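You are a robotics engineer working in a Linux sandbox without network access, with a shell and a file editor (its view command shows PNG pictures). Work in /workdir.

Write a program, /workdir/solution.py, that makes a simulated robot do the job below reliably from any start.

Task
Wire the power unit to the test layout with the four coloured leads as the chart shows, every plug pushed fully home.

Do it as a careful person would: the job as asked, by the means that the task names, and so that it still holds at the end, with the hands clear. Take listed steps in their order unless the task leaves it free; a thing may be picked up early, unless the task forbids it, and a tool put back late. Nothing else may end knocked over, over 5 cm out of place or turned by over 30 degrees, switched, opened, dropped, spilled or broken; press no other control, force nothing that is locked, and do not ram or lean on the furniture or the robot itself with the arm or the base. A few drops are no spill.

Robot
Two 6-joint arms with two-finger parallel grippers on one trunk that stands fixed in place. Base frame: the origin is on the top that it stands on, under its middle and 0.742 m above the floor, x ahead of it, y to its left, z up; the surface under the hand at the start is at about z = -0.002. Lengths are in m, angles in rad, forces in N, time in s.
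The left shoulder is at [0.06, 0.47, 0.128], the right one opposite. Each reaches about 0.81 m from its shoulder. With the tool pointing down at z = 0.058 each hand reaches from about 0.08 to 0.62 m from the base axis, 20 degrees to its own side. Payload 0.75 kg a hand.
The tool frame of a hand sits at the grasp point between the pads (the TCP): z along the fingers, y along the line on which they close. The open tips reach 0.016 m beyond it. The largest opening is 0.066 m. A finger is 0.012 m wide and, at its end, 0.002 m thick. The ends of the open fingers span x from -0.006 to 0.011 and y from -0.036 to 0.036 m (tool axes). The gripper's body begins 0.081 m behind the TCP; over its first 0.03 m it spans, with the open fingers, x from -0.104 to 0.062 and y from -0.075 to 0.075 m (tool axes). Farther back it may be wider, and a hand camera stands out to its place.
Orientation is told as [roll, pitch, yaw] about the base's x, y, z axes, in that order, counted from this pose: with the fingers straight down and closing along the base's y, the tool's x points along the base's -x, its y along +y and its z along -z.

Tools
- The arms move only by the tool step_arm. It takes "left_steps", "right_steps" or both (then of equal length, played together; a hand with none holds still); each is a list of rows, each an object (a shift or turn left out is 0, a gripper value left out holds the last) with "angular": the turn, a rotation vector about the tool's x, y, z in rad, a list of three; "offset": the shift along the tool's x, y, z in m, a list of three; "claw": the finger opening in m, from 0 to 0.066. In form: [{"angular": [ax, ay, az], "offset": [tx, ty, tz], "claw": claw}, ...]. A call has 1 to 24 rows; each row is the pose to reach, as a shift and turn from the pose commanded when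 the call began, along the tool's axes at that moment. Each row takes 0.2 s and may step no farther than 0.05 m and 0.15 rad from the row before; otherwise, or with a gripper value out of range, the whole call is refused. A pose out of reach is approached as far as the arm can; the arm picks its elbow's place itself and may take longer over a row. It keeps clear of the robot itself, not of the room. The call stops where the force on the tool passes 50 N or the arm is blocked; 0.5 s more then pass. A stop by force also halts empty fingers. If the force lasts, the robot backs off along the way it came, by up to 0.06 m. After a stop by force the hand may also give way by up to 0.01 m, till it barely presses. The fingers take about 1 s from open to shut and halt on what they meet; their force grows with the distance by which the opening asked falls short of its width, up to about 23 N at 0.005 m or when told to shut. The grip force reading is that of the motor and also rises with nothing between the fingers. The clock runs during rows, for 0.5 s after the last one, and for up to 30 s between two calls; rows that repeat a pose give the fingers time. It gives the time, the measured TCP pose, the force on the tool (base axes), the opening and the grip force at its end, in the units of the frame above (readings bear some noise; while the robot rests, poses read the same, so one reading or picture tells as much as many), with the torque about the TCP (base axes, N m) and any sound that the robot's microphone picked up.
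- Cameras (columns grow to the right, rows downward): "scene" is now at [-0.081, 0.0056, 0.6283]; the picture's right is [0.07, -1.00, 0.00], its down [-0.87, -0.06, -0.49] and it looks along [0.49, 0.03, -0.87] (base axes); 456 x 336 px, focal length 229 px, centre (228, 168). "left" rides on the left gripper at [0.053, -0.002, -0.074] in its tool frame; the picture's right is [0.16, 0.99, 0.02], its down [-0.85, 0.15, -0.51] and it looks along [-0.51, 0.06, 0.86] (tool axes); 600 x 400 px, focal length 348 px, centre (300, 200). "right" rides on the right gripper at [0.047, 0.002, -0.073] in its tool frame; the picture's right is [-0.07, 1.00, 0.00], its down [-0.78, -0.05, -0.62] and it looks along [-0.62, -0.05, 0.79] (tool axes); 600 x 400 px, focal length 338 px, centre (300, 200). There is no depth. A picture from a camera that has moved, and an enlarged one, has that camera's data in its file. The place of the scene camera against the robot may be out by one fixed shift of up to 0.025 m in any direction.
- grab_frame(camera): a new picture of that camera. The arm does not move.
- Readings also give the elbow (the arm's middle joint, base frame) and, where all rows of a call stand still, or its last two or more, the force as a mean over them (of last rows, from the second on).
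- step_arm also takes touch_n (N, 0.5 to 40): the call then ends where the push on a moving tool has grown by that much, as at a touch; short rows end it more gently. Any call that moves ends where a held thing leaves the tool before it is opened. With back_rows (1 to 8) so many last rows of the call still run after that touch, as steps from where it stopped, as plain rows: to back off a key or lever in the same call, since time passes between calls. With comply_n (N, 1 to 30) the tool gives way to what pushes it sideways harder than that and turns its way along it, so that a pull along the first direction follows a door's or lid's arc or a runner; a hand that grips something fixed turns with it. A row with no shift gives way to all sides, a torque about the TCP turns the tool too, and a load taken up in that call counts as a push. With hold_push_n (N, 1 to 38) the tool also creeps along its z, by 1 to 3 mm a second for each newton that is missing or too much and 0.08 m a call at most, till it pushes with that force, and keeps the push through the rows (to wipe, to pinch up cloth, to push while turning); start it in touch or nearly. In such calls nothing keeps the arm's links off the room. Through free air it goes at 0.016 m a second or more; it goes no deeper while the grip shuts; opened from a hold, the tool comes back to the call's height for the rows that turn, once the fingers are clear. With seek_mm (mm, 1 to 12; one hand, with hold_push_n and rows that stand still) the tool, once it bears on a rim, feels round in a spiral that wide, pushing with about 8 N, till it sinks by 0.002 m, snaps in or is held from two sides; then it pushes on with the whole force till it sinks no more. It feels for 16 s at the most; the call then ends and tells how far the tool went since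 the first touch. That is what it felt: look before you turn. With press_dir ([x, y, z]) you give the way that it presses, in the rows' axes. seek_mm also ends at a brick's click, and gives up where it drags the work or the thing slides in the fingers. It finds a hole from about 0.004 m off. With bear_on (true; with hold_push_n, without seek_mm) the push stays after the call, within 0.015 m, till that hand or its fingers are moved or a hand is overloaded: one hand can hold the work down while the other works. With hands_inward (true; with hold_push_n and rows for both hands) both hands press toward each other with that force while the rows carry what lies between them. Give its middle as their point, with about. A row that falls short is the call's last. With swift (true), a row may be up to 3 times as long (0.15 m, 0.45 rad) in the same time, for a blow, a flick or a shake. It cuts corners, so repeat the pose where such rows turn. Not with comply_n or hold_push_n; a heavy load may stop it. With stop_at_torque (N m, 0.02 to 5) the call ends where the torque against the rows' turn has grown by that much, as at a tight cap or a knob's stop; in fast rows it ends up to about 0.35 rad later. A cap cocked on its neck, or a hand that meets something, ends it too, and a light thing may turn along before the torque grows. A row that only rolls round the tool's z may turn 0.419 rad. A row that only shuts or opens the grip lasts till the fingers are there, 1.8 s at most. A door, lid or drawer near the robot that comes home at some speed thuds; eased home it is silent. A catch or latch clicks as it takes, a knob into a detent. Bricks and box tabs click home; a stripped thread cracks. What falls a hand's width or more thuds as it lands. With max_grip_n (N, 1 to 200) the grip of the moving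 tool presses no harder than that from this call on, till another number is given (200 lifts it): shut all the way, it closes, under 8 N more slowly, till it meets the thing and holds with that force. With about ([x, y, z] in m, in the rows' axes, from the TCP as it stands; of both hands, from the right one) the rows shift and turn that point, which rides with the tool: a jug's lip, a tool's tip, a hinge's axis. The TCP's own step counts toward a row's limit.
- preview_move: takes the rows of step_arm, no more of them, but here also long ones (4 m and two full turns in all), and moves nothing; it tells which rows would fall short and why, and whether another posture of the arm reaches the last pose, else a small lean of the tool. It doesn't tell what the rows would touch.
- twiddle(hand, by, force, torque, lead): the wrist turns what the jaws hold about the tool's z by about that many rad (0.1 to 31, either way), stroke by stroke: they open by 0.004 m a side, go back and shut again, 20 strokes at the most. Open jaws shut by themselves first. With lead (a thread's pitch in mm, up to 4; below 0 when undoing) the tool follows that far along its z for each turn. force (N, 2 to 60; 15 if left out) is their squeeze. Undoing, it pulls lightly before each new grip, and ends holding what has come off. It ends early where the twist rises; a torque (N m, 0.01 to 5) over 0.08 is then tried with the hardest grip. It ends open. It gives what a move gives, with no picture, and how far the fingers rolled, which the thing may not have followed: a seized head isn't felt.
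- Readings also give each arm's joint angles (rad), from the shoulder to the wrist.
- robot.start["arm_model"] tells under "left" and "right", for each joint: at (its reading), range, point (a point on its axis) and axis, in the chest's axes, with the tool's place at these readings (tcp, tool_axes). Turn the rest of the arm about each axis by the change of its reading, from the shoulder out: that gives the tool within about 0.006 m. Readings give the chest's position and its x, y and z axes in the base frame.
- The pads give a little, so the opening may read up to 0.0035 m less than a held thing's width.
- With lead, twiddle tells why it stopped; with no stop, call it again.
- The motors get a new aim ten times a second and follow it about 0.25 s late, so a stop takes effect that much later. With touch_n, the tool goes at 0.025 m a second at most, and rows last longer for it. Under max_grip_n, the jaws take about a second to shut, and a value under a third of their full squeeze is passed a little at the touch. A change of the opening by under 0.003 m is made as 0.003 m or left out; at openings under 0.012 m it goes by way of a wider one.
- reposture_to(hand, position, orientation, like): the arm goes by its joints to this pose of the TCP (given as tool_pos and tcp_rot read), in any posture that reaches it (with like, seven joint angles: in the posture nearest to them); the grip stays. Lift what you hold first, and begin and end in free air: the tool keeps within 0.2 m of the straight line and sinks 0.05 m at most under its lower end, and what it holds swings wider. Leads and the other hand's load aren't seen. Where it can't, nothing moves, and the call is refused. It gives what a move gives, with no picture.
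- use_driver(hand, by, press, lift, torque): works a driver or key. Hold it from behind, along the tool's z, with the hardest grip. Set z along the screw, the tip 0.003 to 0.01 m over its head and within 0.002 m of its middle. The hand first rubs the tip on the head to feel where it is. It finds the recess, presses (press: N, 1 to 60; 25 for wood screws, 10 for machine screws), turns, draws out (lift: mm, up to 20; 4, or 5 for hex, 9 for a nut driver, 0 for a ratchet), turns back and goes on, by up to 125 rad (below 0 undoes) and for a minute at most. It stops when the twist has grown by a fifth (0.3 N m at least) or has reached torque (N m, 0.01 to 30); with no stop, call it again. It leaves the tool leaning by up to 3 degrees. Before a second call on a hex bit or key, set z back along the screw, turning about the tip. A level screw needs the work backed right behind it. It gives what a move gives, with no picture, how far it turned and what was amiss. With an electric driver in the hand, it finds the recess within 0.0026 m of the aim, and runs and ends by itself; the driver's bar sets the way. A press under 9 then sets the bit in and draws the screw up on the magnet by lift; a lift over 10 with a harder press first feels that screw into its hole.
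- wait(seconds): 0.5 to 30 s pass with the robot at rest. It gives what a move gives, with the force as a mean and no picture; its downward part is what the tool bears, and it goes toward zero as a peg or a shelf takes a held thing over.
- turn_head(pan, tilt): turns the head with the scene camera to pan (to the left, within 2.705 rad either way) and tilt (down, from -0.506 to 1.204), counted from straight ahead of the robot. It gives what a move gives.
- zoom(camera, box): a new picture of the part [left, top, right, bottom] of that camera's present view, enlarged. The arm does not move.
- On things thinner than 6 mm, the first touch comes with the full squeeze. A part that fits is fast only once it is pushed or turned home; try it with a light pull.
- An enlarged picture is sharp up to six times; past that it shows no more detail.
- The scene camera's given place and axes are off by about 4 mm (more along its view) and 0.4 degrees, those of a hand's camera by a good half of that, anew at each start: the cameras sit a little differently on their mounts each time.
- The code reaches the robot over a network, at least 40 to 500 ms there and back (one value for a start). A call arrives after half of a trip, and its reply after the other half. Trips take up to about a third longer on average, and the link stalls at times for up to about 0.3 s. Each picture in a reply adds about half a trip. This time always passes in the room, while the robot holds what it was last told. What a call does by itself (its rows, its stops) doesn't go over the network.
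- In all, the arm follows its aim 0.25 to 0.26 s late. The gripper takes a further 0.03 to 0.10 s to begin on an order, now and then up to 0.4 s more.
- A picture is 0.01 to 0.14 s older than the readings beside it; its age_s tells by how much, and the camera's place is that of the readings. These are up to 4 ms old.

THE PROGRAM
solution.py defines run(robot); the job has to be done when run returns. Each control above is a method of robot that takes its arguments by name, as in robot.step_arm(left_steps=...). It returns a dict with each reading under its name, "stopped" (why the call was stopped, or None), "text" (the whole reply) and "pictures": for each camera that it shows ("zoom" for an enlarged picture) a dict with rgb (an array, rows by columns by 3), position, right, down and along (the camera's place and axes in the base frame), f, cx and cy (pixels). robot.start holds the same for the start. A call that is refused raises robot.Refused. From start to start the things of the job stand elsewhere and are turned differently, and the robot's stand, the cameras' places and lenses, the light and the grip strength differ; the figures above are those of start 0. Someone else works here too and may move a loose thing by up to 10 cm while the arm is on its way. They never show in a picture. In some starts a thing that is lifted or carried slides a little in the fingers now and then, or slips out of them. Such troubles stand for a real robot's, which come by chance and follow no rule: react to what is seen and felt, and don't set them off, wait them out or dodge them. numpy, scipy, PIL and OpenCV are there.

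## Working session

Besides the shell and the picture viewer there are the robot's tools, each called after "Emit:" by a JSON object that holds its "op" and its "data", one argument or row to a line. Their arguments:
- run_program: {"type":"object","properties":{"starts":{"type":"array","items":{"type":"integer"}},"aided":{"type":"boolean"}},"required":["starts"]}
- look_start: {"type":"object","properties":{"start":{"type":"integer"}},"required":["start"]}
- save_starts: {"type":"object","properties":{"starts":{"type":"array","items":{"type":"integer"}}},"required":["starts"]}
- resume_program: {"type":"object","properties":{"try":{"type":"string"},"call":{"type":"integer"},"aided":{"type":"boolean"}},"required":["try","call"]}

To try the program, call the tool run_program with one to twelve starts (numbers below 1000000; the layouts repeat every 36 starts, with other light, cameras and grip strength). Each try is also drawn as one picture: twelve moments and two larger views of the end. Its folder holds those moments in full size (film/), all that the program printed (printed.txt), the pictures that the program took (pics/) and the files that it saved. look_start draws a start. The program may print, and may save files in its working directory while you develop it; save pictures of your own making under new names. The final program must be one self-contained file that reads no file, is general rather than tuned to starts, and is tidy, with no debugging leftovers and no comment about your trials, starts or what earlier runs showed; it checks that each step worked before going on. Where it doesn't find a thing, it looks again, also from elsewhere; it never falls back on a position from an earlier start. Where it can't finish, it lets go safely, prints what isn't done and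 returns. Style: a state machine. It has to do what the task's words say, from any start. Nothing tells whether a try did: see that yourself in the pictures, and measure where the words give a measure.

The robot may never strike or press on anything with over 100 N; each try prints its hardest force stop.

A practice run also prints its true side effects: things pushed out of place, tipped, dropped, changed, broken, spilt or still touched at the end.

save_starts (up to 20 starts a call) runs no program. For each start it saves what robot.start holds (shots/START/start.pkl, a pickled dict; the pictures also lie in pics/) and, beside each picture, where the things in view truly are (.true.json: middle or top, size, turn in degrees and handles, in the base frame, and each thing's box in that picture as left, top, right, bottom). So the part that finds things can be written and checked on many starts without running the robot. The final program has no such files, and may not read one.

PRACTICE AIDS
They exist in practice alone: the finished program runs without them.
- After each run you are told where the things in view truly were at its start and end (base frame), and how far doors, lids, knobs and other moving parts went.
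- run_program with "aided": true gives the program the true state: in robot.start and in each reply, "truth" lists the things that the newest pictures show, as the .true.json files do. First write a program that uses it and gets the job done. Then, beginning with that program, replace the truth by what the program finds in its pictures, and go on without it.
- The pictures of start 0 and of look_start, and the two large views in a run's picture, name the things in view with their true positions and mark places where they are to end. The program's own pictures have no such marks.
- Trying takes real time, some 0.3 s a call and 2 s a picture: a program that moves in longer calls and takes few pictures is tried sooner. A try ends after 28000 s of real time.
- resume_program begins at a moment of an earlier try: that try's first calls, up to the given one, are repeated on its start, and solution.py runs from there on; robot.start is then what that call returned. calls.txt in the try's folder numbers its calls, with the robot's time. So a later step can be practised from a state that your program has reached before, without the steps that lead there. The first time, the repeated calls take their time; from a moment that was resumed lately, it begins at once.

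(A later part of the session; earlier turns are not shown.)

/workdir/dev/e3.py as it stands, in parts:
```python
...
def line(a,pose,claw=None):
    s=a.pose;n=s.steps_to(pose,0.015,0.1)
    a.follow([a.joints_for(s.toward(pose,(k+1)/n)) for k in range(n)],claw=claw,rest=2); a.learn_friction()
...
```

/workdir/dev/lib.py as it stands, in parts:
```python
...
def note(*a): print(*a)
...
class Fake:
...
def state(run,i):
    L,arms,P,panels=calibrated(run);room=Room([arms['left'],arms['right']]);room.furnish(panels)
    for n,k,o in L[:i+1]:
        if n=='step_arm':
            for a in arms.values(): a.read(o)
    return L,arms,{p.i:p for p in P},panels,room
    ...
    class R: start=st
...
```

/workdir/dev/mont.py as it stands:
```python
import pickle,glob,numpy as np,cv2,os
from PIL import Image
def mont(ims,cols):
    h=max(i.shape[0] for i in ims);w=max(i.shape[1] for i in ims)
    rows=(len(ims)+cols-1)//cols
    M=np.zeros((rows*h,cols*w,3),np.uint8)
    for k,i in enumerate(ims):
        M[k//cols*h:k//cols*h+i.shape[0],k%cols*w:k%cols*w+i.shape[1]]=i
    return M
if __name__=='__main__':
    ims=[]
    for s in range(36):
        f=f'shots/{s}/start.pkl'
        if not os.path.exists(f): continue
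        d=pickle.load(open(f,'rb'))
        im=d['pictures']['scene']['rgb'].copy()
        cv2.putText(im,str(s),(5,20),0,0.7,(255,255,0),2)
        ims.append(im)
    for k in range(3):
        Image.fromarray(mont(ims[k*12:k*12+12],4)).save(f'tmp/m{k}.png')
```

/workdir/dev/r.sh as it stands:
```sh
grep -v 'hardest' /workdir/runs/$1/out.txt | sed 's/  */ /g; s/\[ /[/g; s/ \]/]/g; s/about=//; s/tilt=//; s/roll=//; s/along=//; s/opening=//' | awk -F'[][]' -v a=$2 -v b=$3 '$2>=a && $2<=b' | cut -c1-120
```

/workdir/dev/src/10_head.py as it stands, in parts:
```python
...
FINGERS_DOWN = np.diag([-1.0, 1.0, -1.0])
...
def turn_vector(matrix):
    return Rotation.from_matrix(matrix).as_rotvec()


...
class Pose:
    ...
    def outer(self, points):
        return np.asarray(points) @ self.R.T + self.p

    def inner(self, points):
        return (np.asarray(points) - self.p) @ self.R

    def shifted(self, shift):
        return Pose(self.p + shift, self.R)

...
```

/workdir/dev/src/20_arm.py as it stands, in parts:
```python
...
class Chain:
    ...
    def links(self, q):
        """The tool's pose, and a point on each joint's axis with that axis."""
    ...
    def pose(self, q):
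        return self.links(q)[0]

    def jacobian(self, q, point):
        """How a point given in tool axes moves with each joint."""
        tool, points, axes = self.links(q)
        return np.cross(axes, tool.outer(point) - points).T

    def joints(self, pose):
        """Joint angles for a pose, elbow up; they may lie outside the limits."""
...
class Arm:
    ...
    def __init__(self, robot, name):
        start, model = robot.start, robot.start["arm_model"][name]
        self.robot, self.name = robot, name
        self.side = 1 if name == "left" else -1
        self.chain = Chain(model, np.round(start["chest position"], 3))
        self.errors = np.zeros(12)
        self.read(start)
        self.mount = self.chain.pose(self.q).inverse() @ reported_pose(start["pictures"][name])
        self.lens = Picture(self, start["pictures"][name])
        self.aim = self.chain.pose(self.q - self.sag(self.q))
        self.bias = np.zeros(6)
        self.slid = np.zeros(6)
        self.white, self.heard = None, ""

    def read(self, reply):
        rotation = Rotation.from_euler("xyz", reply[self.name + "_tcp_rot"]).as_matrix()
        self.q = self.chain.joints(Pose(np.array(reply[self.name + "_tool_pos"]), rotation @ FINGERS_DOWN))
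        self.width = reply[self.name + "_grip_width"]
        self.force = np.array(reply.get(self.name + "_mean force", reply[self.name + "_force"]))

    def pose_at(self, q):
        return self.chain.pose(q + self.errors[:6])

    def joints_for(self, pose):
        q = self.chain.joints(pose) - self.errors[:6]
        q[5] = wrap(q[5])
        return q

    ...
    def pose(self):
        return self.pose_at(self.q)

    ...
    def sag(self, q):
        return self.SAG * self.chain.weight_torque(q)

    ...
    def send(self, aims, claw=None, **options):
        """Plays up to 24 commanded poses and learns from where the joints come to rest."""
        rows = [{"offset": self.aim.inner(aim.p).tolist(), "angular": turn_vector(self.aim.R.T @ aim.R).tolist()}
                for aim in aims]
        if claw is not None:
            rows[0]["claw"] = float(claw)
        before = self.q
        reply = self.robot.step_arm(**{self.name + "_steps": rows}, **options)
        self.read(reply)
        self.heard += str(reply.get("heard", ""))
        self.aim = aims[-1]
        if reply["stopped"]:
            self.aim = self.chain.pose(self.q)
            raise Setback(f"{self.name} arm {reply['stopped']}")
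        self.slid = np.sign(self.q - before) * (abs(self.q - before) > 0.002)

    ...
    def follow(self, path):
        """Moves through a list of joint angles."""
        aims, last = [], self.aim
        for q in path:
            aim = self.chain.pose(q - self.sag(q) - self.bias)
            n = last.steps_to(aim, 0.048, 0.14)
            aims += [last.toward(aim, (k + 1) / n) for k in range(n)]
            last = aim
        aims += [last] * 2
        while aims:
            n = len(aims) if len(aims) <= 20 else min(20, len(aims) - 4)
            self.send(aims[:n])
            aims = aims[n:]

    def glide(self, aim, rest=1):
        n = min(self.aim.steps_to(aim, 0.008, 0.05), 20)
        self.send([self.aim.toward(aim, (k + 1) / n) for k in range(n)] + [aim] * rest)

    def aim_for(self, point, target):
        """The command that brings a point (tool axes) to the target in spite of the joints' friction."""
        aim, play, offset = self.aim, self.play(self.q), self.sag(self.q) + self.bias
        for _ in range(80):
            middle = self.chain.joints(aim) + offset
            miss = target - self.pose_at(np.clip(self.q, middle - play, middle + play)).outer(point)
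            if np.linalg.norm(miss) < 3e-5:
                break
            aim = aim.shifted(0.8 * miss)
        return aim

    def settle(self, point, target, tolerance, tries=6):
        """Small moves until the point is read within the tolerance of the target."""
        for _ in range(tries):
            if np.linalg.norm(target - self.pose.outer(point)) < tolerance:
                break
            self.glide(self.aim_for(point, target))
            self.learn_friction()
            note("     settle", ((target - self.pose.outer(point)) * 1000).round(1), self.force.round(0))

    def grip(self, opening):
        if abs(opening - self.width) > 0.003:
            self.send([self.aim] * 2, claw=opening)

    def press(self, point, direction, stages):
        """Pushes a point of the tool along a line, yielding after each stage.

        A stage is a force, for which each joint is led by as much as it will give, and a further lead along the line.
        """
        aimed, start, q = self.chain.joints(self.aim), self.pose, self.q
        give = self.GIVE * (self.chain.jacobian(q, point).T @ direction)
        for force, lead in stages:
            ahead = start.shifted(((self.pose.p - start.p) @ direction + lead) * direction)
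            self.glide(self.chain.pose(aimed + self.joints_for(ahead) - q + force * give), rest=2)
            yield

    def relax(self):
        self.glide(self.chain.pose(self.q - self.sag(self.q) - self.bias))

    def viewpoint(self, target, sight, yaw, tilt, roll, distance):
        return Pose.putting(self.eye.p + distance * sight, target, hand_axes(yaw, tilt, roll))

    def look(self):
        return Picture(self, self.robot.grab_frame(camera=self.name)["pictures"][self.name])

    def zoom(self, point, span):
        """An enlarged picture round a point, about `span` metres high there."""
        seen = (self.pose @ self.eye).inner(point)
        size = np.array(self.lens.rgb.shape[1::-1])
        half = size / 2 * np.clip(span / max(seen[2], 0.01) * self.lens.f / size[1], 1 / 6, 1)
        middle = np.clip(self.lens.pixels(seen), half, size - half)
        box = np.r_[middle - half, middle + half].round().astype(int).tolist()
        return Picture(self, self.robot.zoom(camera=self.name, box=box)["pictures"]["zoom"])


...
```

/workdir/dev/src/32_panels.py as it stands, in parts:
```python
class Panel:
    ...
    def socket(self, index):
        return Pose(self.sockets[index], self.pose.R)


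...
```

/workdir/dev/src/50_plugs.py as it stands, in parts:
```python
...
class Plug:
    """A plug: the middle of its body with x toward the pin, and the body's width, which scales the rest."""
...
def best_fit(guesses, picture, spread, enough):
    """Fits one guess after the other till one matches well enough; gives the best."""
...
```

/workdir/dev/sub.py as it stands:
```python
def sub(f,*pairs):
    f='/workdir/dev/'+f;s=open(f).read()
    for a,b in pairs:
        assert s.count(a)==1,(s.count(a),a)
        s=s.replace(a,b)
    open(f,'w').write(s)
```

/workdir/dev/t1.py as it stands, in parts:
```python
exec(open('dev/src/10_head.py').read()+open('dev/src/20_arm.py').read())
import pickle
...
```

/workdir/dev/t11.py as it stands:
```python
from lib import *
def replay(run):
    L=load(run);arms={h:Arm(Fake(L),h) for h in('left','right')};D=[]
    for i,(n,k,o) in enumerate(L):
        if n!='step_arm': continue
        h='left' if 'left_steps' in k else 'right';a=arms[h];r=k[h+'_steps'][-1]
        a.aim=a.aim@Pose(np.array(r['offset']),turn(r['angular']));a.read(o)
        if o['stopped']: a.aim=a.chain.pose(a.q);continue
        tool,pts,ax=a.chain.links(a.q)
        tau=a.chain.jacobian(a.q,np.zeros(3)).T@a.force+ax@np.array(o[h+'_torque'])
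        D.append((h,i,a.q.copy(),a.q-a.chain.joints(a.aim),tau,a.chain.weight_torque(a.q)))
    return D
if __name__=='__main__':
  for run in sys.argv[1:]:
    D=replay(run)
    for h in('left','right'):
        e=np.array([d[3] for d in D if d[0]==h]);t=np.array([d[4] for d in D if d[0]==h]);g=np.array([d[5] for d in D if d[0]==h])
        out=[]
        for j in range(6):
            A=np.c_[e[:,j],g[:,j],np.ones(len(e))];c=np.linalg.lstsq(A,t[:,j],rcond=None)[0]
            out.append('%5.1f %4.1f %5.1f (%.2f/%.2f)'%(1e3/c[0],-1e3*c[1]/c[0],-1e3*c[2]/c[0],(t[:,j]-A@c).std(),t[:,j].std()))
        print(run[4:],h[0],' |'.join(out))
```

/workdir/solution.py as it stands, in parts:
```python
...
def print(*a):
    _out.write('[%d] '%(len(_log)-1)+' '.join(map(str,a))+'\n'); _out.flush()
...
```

```bash
cd /workdir/dev; cat > t12.py <<'E'
from t11 import *
import re
for run in sys.argv[1:]:
    D={d[1]:d for d in replay(run)}
    idx=[int(l[1:l.index(']')]) for l in open(f'/workdir/runs/{run}/out.txt') if ' push ' in l]
    G=np.split(idx,np.nonzero(np.diff(idx)>1)[0]+1)
    for h in('left','right'):
        e=[];t=[]
        for g in G:
            g=[g[0]-1]+list(g)
            if D[g[0]][0]!=h: continue
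            E=np.array([D[i][3] for i in g]);T=np.array([D[i][4] for i in g]);e+=list(E-E.mean(0));t+=list(T-T.mean(0))
        if not e: continue
        e=np.array(e);t=np.array(t)
        print(run,h[0],' |'.join('%5.1f..%5.1f (%.2f)'%(1e3*(e[:,j]@t[:,j])/(t[:,j]@t[:,j]),1e3*(e[:,j]@e[:,j])/(e[:,j]@t[:,j]),t[:,j].std()) for j in range(6)))
E
python3 t12.py 015_start14 015_start9 015_start28 015_start31 013_start0; grep -h ' push ' ../runs/015_start{9,28}/out.txt | sed 's/  */ /g; s/\[ /[/g; s/ \]/]/g; s/push //; s/, 0.0/,/' | awk '{printf "%s;", $0; if(/snap/ && p) printf "\n"; p=/snap/}' | sed 's/\[[0-9]*\] //g' | cut -c1-420 | head -14
```

```text
015_start14 l  11.1.. 12.8 (0.66) |  2.0..  4.8 (0.80) |  4.9..  5.0 (2.30) |  7.3..100.1 (0.24) |  6.5..  6.9 (1.23) |-12.3..-3736.1 (0.03)
015_start14 r  12.7.. 13.2 (1.96) | -1.0.. -3.5 (1.11) |  2.9..  7.1 (1.08) | 14.6.. 15.0 (0.78) |  5.8.. 18.4 (0.44) | 24.8..321.3 (0.04)
015_start9 l  12.6.. 13.5 (0.99) |  3.0..  4.5 (0.73) |  4.6..  5.1 (1.53) | 16.5.. 19.4 (0.43) |  8.2.. 10.1 (0.78) |  6.9..1149.0 (0.03)
015_start9 r  13.1.. 13.4 (1.89) |  1.3.. 11.7 (0.47) |  4.5..  7.0 (0.87) | 14.1.. 15.1 (0.70) |  8.5.. 12.9 (0.51) |  4.7..1779.1 (0.03)
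015_start28 l  13.5.. 13.7 (1.24) |  2.6..  4.7 (0.69) |  5.3..  5.9 (1.50) | 15.5.. 18.6 (0.47) |  7.4..  9.5 (0.85) | 77.9..274.4 (0.03)
015_start28 r  13.8.. 14.0 (1.60) |  3.1..  7.0 (0.49) |  3.8..  5.0 (1.40) | 15.4.. 16.5 (0.69) |  8.9.. 10.3 (0.83) | 48.3..348.3 (0.03)
015_start31 r  13.6.. 13.7 (2.15) |  3.6..  6.7 (0.60) |  5.3..  6.8 (1.15) | 14.0.. 14.7 (0.81) |  5.7..  7.7 (0.90) | 75.4..119.9 (0.05)
013_start0 l  16.2.. 16.8 (0.97) |  2.3..  7.1 (0.82) |  4.3..  4.6 (1.85) | 15.5.. 17.5 (0.60) |  8.0..  8.7 (0.96) | 55.3..369.3 (0.03)
013_start0 r  13.4.. 13.8 (1.51) |  0.1..169.8 (0.80) |  5.4..  6.4 (1.38) | 14.5.. 15.7 (0.63) |  8.0.. 10.7 (0.59) | 41.8..352.8 (0.04)
(2,01) [1.2 0.3 0.4] [-6. -2. 2.] ;(4,01) [2.5 0.5 0.2] [-9. -1. 3.] ;(6,01) [2.8 0.6 0.3] [-10. -3. 2.] ;(8,01) [3.3 0.7 0.2] [-11. -2. 1.] ;(10,01) [4.4 0.6 0.5] [-12. -1. 0.] ;(12,01) [7. 0.5 0.5] [-12. 0. -1.] snap;(12,04) [7.5 0.5 0.3] [-20. -5. 5.] snap;
(2,01) [2.1 0. 0.5] [-5. -4. 2.] ;(4,01) [2.6 0. 0.5] [-7. -2. 2.] ;(6,01) [3.3 0.3 0.6] [-8. -2. 1.] ;(8,01) [4.2 0.2 0.5] [-10. -3. 1.] ;(10,01) [4.8 0.5 0.6] [-12. -2. -0.] ;(12,01) [7.6 0.5 0.6] [-11. -0. -1.] snap;(12,04) [8.5 0.4 0.5] [-19. -5. 3.] snap;
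(2,01) [0.9 -5.6 -4.9] [-3. 1. -1.] ;(4,01) [0.9 -5.5 -4.9] [-5. 0. 0.] ;(6,01) [0.9 -5.5 -4.9] [-6. 1. 1.] ;(8,01) [1. -5.4 -5.] [-10. 0. 1.] ;(10,01) [1. -5.3 -5.] [-10. 1. 2.] ;(12,01) [1. -5.3 -5.] [-13. 1. 2.] ;(12,04) [1. -5.2 -5.1] [-15. -1. 3.] ;(2,01) [2.3 -0.1 0.7] [-5. -5. 1.] ;(4,01) [3. 0. 0.8] [-8. -5. 2.] ;(6,01) [4.1 -0.1 0.6] [-9. -3. 2.] ;(8,01) [4.5 -0.1 0.6] [-10. -3. 1.] ;(10,01) [5.1 -0.1 0.6] [
(2,01) [0.9 0.6 0.2] [-3. -3. -0.] ;(4,01) [2.5 0.7 -0.] [-6. -3. 1.] ;(6,01) [2.9 0.9 -0.] [-8. -3. 1.] ;(8,01) [3.9 0.8 0.2] [-9. -2. 0.] ;(10,01) [5. 1.2 0.] [-12. -2. 1.] ;(12,01) [6.6 1.1 0.3] [-14. -3. 1.] ;(12,04) [9.3 1. 0.2] [-16. -3. 0.] snap;(12,07) [9.3 1. 0.1] [-20. -9. 4.] snap;
(2,01) [1.9 -0.1 0.5] [-6. 1. 2.] ;(4,01) [2.4 -0.1 0.5] [-9. 2. 3.] ;(6,01) [3.1 -0.3 0.5] [-11. 1. 2.] ;(8,01) [3.5 -0.2 0.5] [-13. 3. 2.] ;(10,01) [4.1 0. 0.4] [-14. 3. 3.] ;(12,01) [4.4 -0. 0.4] [-15. 1. 3.] ;(12,04) [7.6 -0. 0.4] [-16. 1. 2.] snap;(12,07) [8.7 -0.2 0.2] [-28. 5. 9.] snap;
(2,01) [1.1 0.1 0.6] [-8. 1. 5.] ;(4,01) [2.6 -0.2 0.8] [-10. 2. 7.] ;(6,01) [3.1 -0.2 0.8] [-12. 2. 6.] ;(8,01) [3.5 -0.2 0.8] [-14. 0. 6.] ;(10,01) [5.4 -0.1 0.9] [-13. 1. 4.] ;(12,01) [7.5 0. 0.8] [-13. 0. 3.] snap;(12,04) [7.5 0. 0.7] [-26. 3. 13.] snap;
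(2,01) [1.3 0.2 0.5] [-4. 2. 1.] ;(4,01) [2.4 0.1 0.6] [-6. 1. 1.] ;(6,01) [2.9 0.1 0.7] [-9. 2. 1.] ;(8,01) [3.6 0.1 0.9] [-9. 1. 0.] ;(10,01) [4. 0.2 0.8] [-12. 0. 2.] ;(12,01) [4.3 0.1 0.8] [-14. 1. 2.] ;(12,04) [8.9 0.3 0.9] [-12. 0. 1.] snap;(12,07) [9.2 0.3 0.8] [-25. 7. 10.] snap;
(2,01) [1.7 -0.2 0.1] [-5. 1. 1.] ;(4,01) [2.3 0. -0.2] [-8. 2. 2.] ;(6,01) [3.6 -0.3 -0.2] [-10. 1. 3.] ;(8,01) [3.9 -0.2 -0.1] [-11. 1. 2.] ;(10,01) [5.1 -0.2 0.] [-15. 2. 3.] ;(12,01) [7.8 -0.1 0.] [-10. -0. -2.] snap;(12,04) [8.8 -0. 0.] [-24. 2. 6.] snap;
(2,01) [1.7 0.7 0.5] [-6. -3. 1.] ;(4,01) [2.2 0.7 0.5] [-7. -2. 2.] ;(6,01) [2.6 0.4 0.5] [-9. -2. 1.] ;(8,01) [3.1 0.4 0.5] [-10. -1. 1.] ;(10,01) [3.9 0.6 0.6] [-12. -2. 0.] ;(12,01) [4.3 0.6 0.5] [-15. -2. 2.] ;(12,04) [6.9 0.8 0.5] [-17. -3. 4.] ;(12,07) [8.8 0.8 0.1] [-21. -4. 4.] snap;(12,1) [9.2 1.1 -1.7] [-26. -7. 8.] snap;
(2,01) [0.6 0.2 0.3] [-5. -4. 2.] ;(4,01) [1.2 0.2 0.3] [-8. -5. 2.] ;(6,01) [1.7 0.3 0.2] [-10. -4. 2.] ;(8,01) [2.2 0.3 0.3] [-11. -4. 1.] ;(10,01) [3.2 0.4 0.3] [-14. -4. 2.] ;(12,01) [3.8 0.5 0.1] [-17. -6. 3.] ;(12,04) [7.7 0.6 0.4] [-16. -4. 1.] snap;(12,07) [7.8 0.5 0.3] [-22. -9. 6.] snap;
(2,01) [2.1 -0. 0.2] [-6. -3. 2.] ;(4,01) [2.5 0.2 0.3] [-9. -5. 3.] ;(6,01) [3. 0.2 0.3] [-10. -4. 3.] ;(8,01) [3.9 0. 0.3] [-13. -4. 2.] ;(10,01) [4.3 0.1 0.2] [-15. -4. 4.] ;(12,01) [5.8 0.2 0.3] [-17. -4. 3.] ;(12,04) [8.8 0.2 0.3] [-19. -5. 4.] snap;(12,07) [8.9 0.3 -0.2] [-26. -10. 9.] snap;
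(2,01) [0.4 0.6 0.2] [-6. -4. 1.] ;(4,01) [1.2 0.3 0.] [-8. -4. 3.] ;(6,01) [1.7 0.4 -0.] [-11. -5. 4.] ;(8,01) [2.1 0.7 0.2] [-12. -4. 3.] ;(10,01) [2.5 0.8 0.1] [-15. -5. 2.] ;(12,01) [3. 0.7 0.1] [-15. -3. 2.] ;(12,04) [5.3 0.6 0.3] [-16. -4. 2.] ;(12,07) [7.2 0.5 0.3] [-20. -8. 4.] snap;(12,1) [7.3 0.6 0.2] [-25. -12. 6.] snap;
(2,01) [0.5 -0.6 0.3] [-9. 5. 6.] ;(4,01) [0.9 -0.4 0.5] [-10. 4. 5.] ;(6,01) [1.3 -0.3 0.5] [-11. 3. 5.] ;(8,01) [2. -0.4 0.4] [-15. 4. 5.] ;(10,01) [2.4 -0.3 0.4] [-16. 3. 6.] ;(12,01) [2.7 0.1 0.5] [-17. 3. 5.] ;(12,04) [6.3 -0.2 0.4] [-18. 4. 4.] snap;(12,07) [6.9 -0.1 -0.] [-25. 8. 9.] snap;
(2,01) [1.8 0. 0.] [-4. 1. -1.] ;(4,01) [2.6 0.1 -0.1] [-6. 1. 0.] ;(6,01) [3.5 0. -0.] [-8. 1. 1.] ;(8,01) [3.9 0.4 -0.] [-10. 1. -0.] ;(10,01) [4.4 0.5 0.] [-12. 0. -0.] ;(12,01) [5.4 0.4 -0.2] [-16. 2. 1.] ;(12,04) [8.6 0.5 0.] [-17. 3. 3.] ;(12,07) [9.8 0.4 -0.5] [-24. 6. 5.] snap;(12,1) [10.5 0.4 -1.4] [-30. 9. 9.] snap;
```

```bash
cd /workdir/dev; sh r.sh 015_start9 188 202 | grep -v -e '== ' -e spot | cut -c1-100; python3 - <<'E'
from t11 import *
q=None
for d in replay('015_start9'):
    if 191<=d[1]<=202:
        c=d[2]-d[3]
        if q is not None: print(d[1],'dcmd',((c-c0)*1e3).round(1),'dq',((d[2]-q)*1e3).round(1),'off',(d[3]*1e3).round(1))
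        q=d[2];c0=c
print(q)
E
```

```text
[188] settle [0.2 -0.2 -0.2] [-1. 0. 1.]
[189] shut 0.0111 [-0.68 0.57 5.29]
[191] held yellow [2. -0.1 -0.1] ypr [-0.1 22.5 0.8] w 12.22 m 0.83
[194] held yellow [1.9 -0.1 -0.3] ypr [-0.3 20.3 0.5] w 12.22 m 0.96
[194] hole 0.6 [-0. 0.3 1.9]
[195] settle [0.9 -1.7 -1.6] [-0. 0. 1.]
[196] settle [1. 0.9 2.] [-0. -2. -0.]
[197] settle [0.1 -0.4 -0.1] [-2. -2. 0.]
[198] settle [0.2 -0.5 -0.8] [-1. -3. 0.]
[199] settle [-1.1 -0.3 -0.9] [0. 1. 0.]
[200] settle [2.2 4. 4.8] [1. 3. 0.]
[201] push (2, 0.001) [0.9 -5.6 -4.9] [-3. 1. -1.] 
[202] push (4, 0.001) [0.9 -5.5 -4.9] [-5. 0. 0.] 
193 dcmd [ -30.8   75.6   22.1  -19.2 -103.4    9. ] dq [ -32.7   77.2   12.5  -25.2 -107.8    1.8] off [ 3.2 12.2  6.3  0.6  5.6 -1.2]
195 dcmd [-13.6  12.    6.8  -3.3 -22.2  -4.4] dq [-10.2  10.9   3.6  -4.  -20.1  -1.3] off [ 6.6 11.1  3.1 -0.1  7.7  1.8]
196 dcmd [ -8.6   9.2 -23.4   4.7   9.8 -15.3] dq [-10.    9.9  -7.    6.8   5.  -12.3] off [ 5.3 11.8 19.5  2.   3.   4.7]
197 dcmd [-0.8  0.9 -9.   2.1  7.1 -4.6] dq [-1.3 -0.7 -6.6  3.5  2.5 -5.5] off [ 4.8 10.2 21.9  3.4 -1.6  3.8]
198 dcmd [-5.6  2.9 -4.7  1.1 -0.4 -6.4] dq [-3.5  2.2 -5.6 -1.1  1.2 -3.8] off [ 6.9  9.6 21.   1.1 -0.1  6.5]
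199 dcmd [ -1.1 -10.7  15.8  -1.1  -5.1   1.3] dq [-2.9  1.5 -3.7  2.1  1.1 -2.7] off [ 5.1 21.7  1.6  4.4  6.1  2.5]
200 dcmd [-3.6 -8.5 16.8 -1.7 -8.9  0.4] dq [ -4.3  -1.   20.8   0.1 -13.5  -1.5] off [ 4.4 29.2  5.6  6.2  1.5  0.7]
201 dcmd [-14.4   1.1  -4.2  -3.7  -0.6  -3.5] dq [-3.1  0.3 -0.1 -1.4  2.4 -2. ] off [15.7 28.5  9.7  8.4  4.6  2.1]
202 dcmd [-14.2   1.6  -4.9  -3.8  -0.5  -3.2] dq [-0.5  0.4 -1.2  2.1  1.3 -6.6] off [29.3 27.3 13.4 14.2  6.4 -1.3]
[ 1.0434  0.5419  1.488  -0.4068  1.005   1.2191]
```

```bash
cd /workdir/dev; python3 - <<'E'
from sub import sub
s=open('src/20_arm.py').read()
a=s.index('    def aim_for(');b=s.index('    def settle(')
s=s[:a]+'''    def aim_for(self, point, target):
        """The command that brings a point (tool axes) to the target in spite of the joints' friction.

        A joint that has to cross its friction band first is the least exact, so it rests where the others can do it.
        """
        shifts, turns = self.chain.jacobian(self.q, point), self.chain.links(self.q)[2].T
        effect = np.vstack([shifts, 0.04 * turns])
        wish = np.r_[target - self.pose.outer(point), 0.04 * turn_vector(self.stance @ self.pose.R.T)]
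        aimed, play = self.chain.joints(self.aim), self.play(self.q)
        slack = self.q - aimed - self.sag(self.q) - self.bias
        options = []
        for moving in product((0, 1), repeat=6):
            step = np.linalg.lstsq(effect * moving, wish, rcond=None)[0]
            take_up = (np.sign(step) * play + slack) * moving
            options.append((np.sum((effect @ step - wish) ** 2) + np.sum((0.12 * shifts * take_up) ** 2),
                            step + take_up))
        return self.chain.pose(aimed + min(options, key=lambda option: option[0])[1])

'''+s[b:]
a=s.index('    def press(');b=s.index('    def viewpoint(')
s=s[:a]+'''    def press(self, point, direction, stages):
        """Pushes a point of the tool along a level line, giving way up and down; yields after each stage.

        A stage is a force, for which each joint is led by as much as it will give, and a further lead along the line.
        """
        aimed, start, q, relief = self.chain.joints(self.aim), self.pose, self.q, 0.8 * self.force
        give = self.GIVE[:, None] * self.chain.jacobian(q, point).T
        for force, lead in stages:
            ahead = start.shifted(((self.pose.p - start.p) @ direction + lead) * direction)
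            self.glide(self.chain.pose(aimed + self.joints_for(ahead) - q + give @ (force * direction + relief)))
            relief[2] += 0.6 * (self.force[2] - np.clip(self.force[2], -1.5, 1.5))
            yield

    def relax(self):
        self.glide(self.chain.pose(self.q - self.sag(self.q) - self.bias))

    def anchor(self):
        """Commands the present pose outright, since after a stop the robot's aim is known only roughly."""
        q = self.q - self.sag(self.q)
        aim = self.chain.pose(q)
        angles = Rotation.from_matrix(aim.R @ FINGERS_DOWN).as_euler("xyz")
        try:
            self.read(self.robot.reposture_to(hand=self.name, position=aim.p.tolist(), orientation=angles.tolist(),
                                              like=np.insert(q, 2, 0).tolist()))
        except self.robot.Refused as e:
            note("   !! anchor refused", e)
            return
        self.aim, self.bias, self.adrift = aim, np.zeros(6), False

'''+s[b:]
open('src/20_arm.py','w').write(s)
sub('src/20_arm.py',
("""        self.bias = np.zeros(6)
        self.slid = np.zeros(6)
""","""        self.stance = self.pose.R
        self.bias, self.slid = np.zeros(6), np.zeros(6)
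        self.adrift, self.holding = True, False
"""),
("        before = self.q\n","        before, wanted = self.q, self.chain.joints(aims[-1]) - self.chain.joints(self.aim)\n"),
("            self.aim = self.chain.pose(self.q)\n","            self.aim, self.bias, self.adrift = self.chain.pose(self.q), np.zeros(6), True\n"),
("np.sign(self.q - before) * (abs(self.q - before) > 0.002)","np.sign(wanted) * (np.sign(wanted) * (self.q - before) > 0.002)"),
('''        """Moves through a list of joint angles."""
''','''        """Moves through a list of joint angles; with a lead in the fingers it stops where the cord comes taut."""
'''),
("""            self.send(aims[:n])
            aims = aims[n:]
""","""            self.send(aims[:n], **({"touch_n": 7} if self.holding else {}))
            aims = aims[n:]
        self.stance = self.pose_at(path[-1]).R
"""),
("def glide(self, aim, rest=1):","def glide(self, aim):"),("[aim] * rest)","[aim] * 2)"),
("""    def grip(self, opening):
""","""    def grip(self, opening):
        self.holding = opening == 0
"""))
E
cat > st.py <<'E'
import re,sys,numpy as np
for pre in sys.argv[1:]:
    import glob;E={}
    for f in glob.glob(f'/workdir/runs/{pre}*/out.txt'):
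        st=None
        for l in open(f):
            if '== ' in l: st=l.split()[2]
            if 'settle' in l:
                v=[np.array(x.split(),float) for x in re.findall(r'\[([^\]]*)\]',l)[1:3]]
                if np.linalg.norm(v[1])<4: E.setdefault(st,[]).append(np.linalg.norm(v[0]))
    print(pre,{k:(len(v),np.percentile(v,[50,90,99,100]).round(1).tolist()) for k,v in E.items()})
E
python3 st.py 015
```

```text
015 {'pick_up': (186, [1.2, 2.2, 3.4, 3.7]), 'push_home': (127, [1.1, 2.0, 5.0, 6.6]), 'release': (26, [2.4, 3.1, 4.2, 4.3]), 'lay_down': (14, [1.7, 2.4, 2.6, 2.7]), 'let_go': (27, [2.3, 4.0, 5.4, 5.7]), 'drag_clear': (7, [2.3, 3.5, 3.5, 3.5])}
```

```bash
cd /workdir/dev; cat > t13.py <<'E'
from lib import *
import re
IDX={'left':dict(red=0,blue=1,green=2,yellow=3),'right':dict(red=2,blue=0,green=3,yellow=1)}
for run in sys.argv[1:]:
    L,arms,P,panels,room=state(run,0);out=[]
    lines=open(f'/workdir/runs/{run}/out.txt').read().split('\n')
    w=np.median([float(l.split(' w ')[1].split()[0]) for l in lines if ' both ' in l])/1000
    for l in lines:
        if ' seat ' not in l: continue
        i=int(l[1:l.index(']')]);c=l.split()[2];p=P[i];h=p.arm.name
        s=panels[h=='right'].socket(IDX[h][c]);ref=Plug(c,s.shifted(-Plug.FACE*w*s.R[:,0]),w)
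        g=best_fit([ref],p,SEATED,.9);out.append('%s%.1f(%.2f)'%(h[0],ref.pose.inner(g.pose.p)[0]*1000,g.match))
    print(run,' '.join(out))
E
python3 t13.py 013_start0 015_start9 015_start28 015_start14
```

```text
013_start0 r-0.0(1.00) r0.6(1.00) r0.3(1.00) r-0.0(0.99) l-1.0(1.00) l-1.7(1.00) l-0.6(0.98) l-0.6(1.00) l-0.4(1.00) l-0.6(1.00) l-0.3(1.00) l-0.9(1.00) r0.1(0.95) r-0.1(1.00) r-0.3(1.00) r-0.3(1.00)
015_start9 r-0.3(1.00) r0.0(1.00) r-0.2(0.82) r0.4(1.00) l-0.5(1.00) l-0.5(1.00) l-0.3(1.00) l-0.2(1.00) l-0.2(0.99) l-0.5(1.00) l-0.4(1.00) l-0.5(1.00) r0.1(1.00) r-0.1(1.00) r-0.0(0.98) r-0.0(1.00)
015_start28 r0.0(0.99) r-0.7(0.99) r-0.6(0.95) r-0.9(1.00) l-0.2(0.98) l-0.4(1.00) l-0.3(1.00) l-0.3(1.00) l-0.3(0.99) l-0.2(1.00) l-0.4(1.00) l-0.3(1.00) r0.3(1.00) r-0.2(1.00) r-0.6(0.90) r-0.7(1.00)
015_start14 r-0.2(1.00) r-0.0(1.00) r-0.0(1.00) r0.2(1.00) l0.3(0.99) l0.6(0.99) l0.5(1.00)
```

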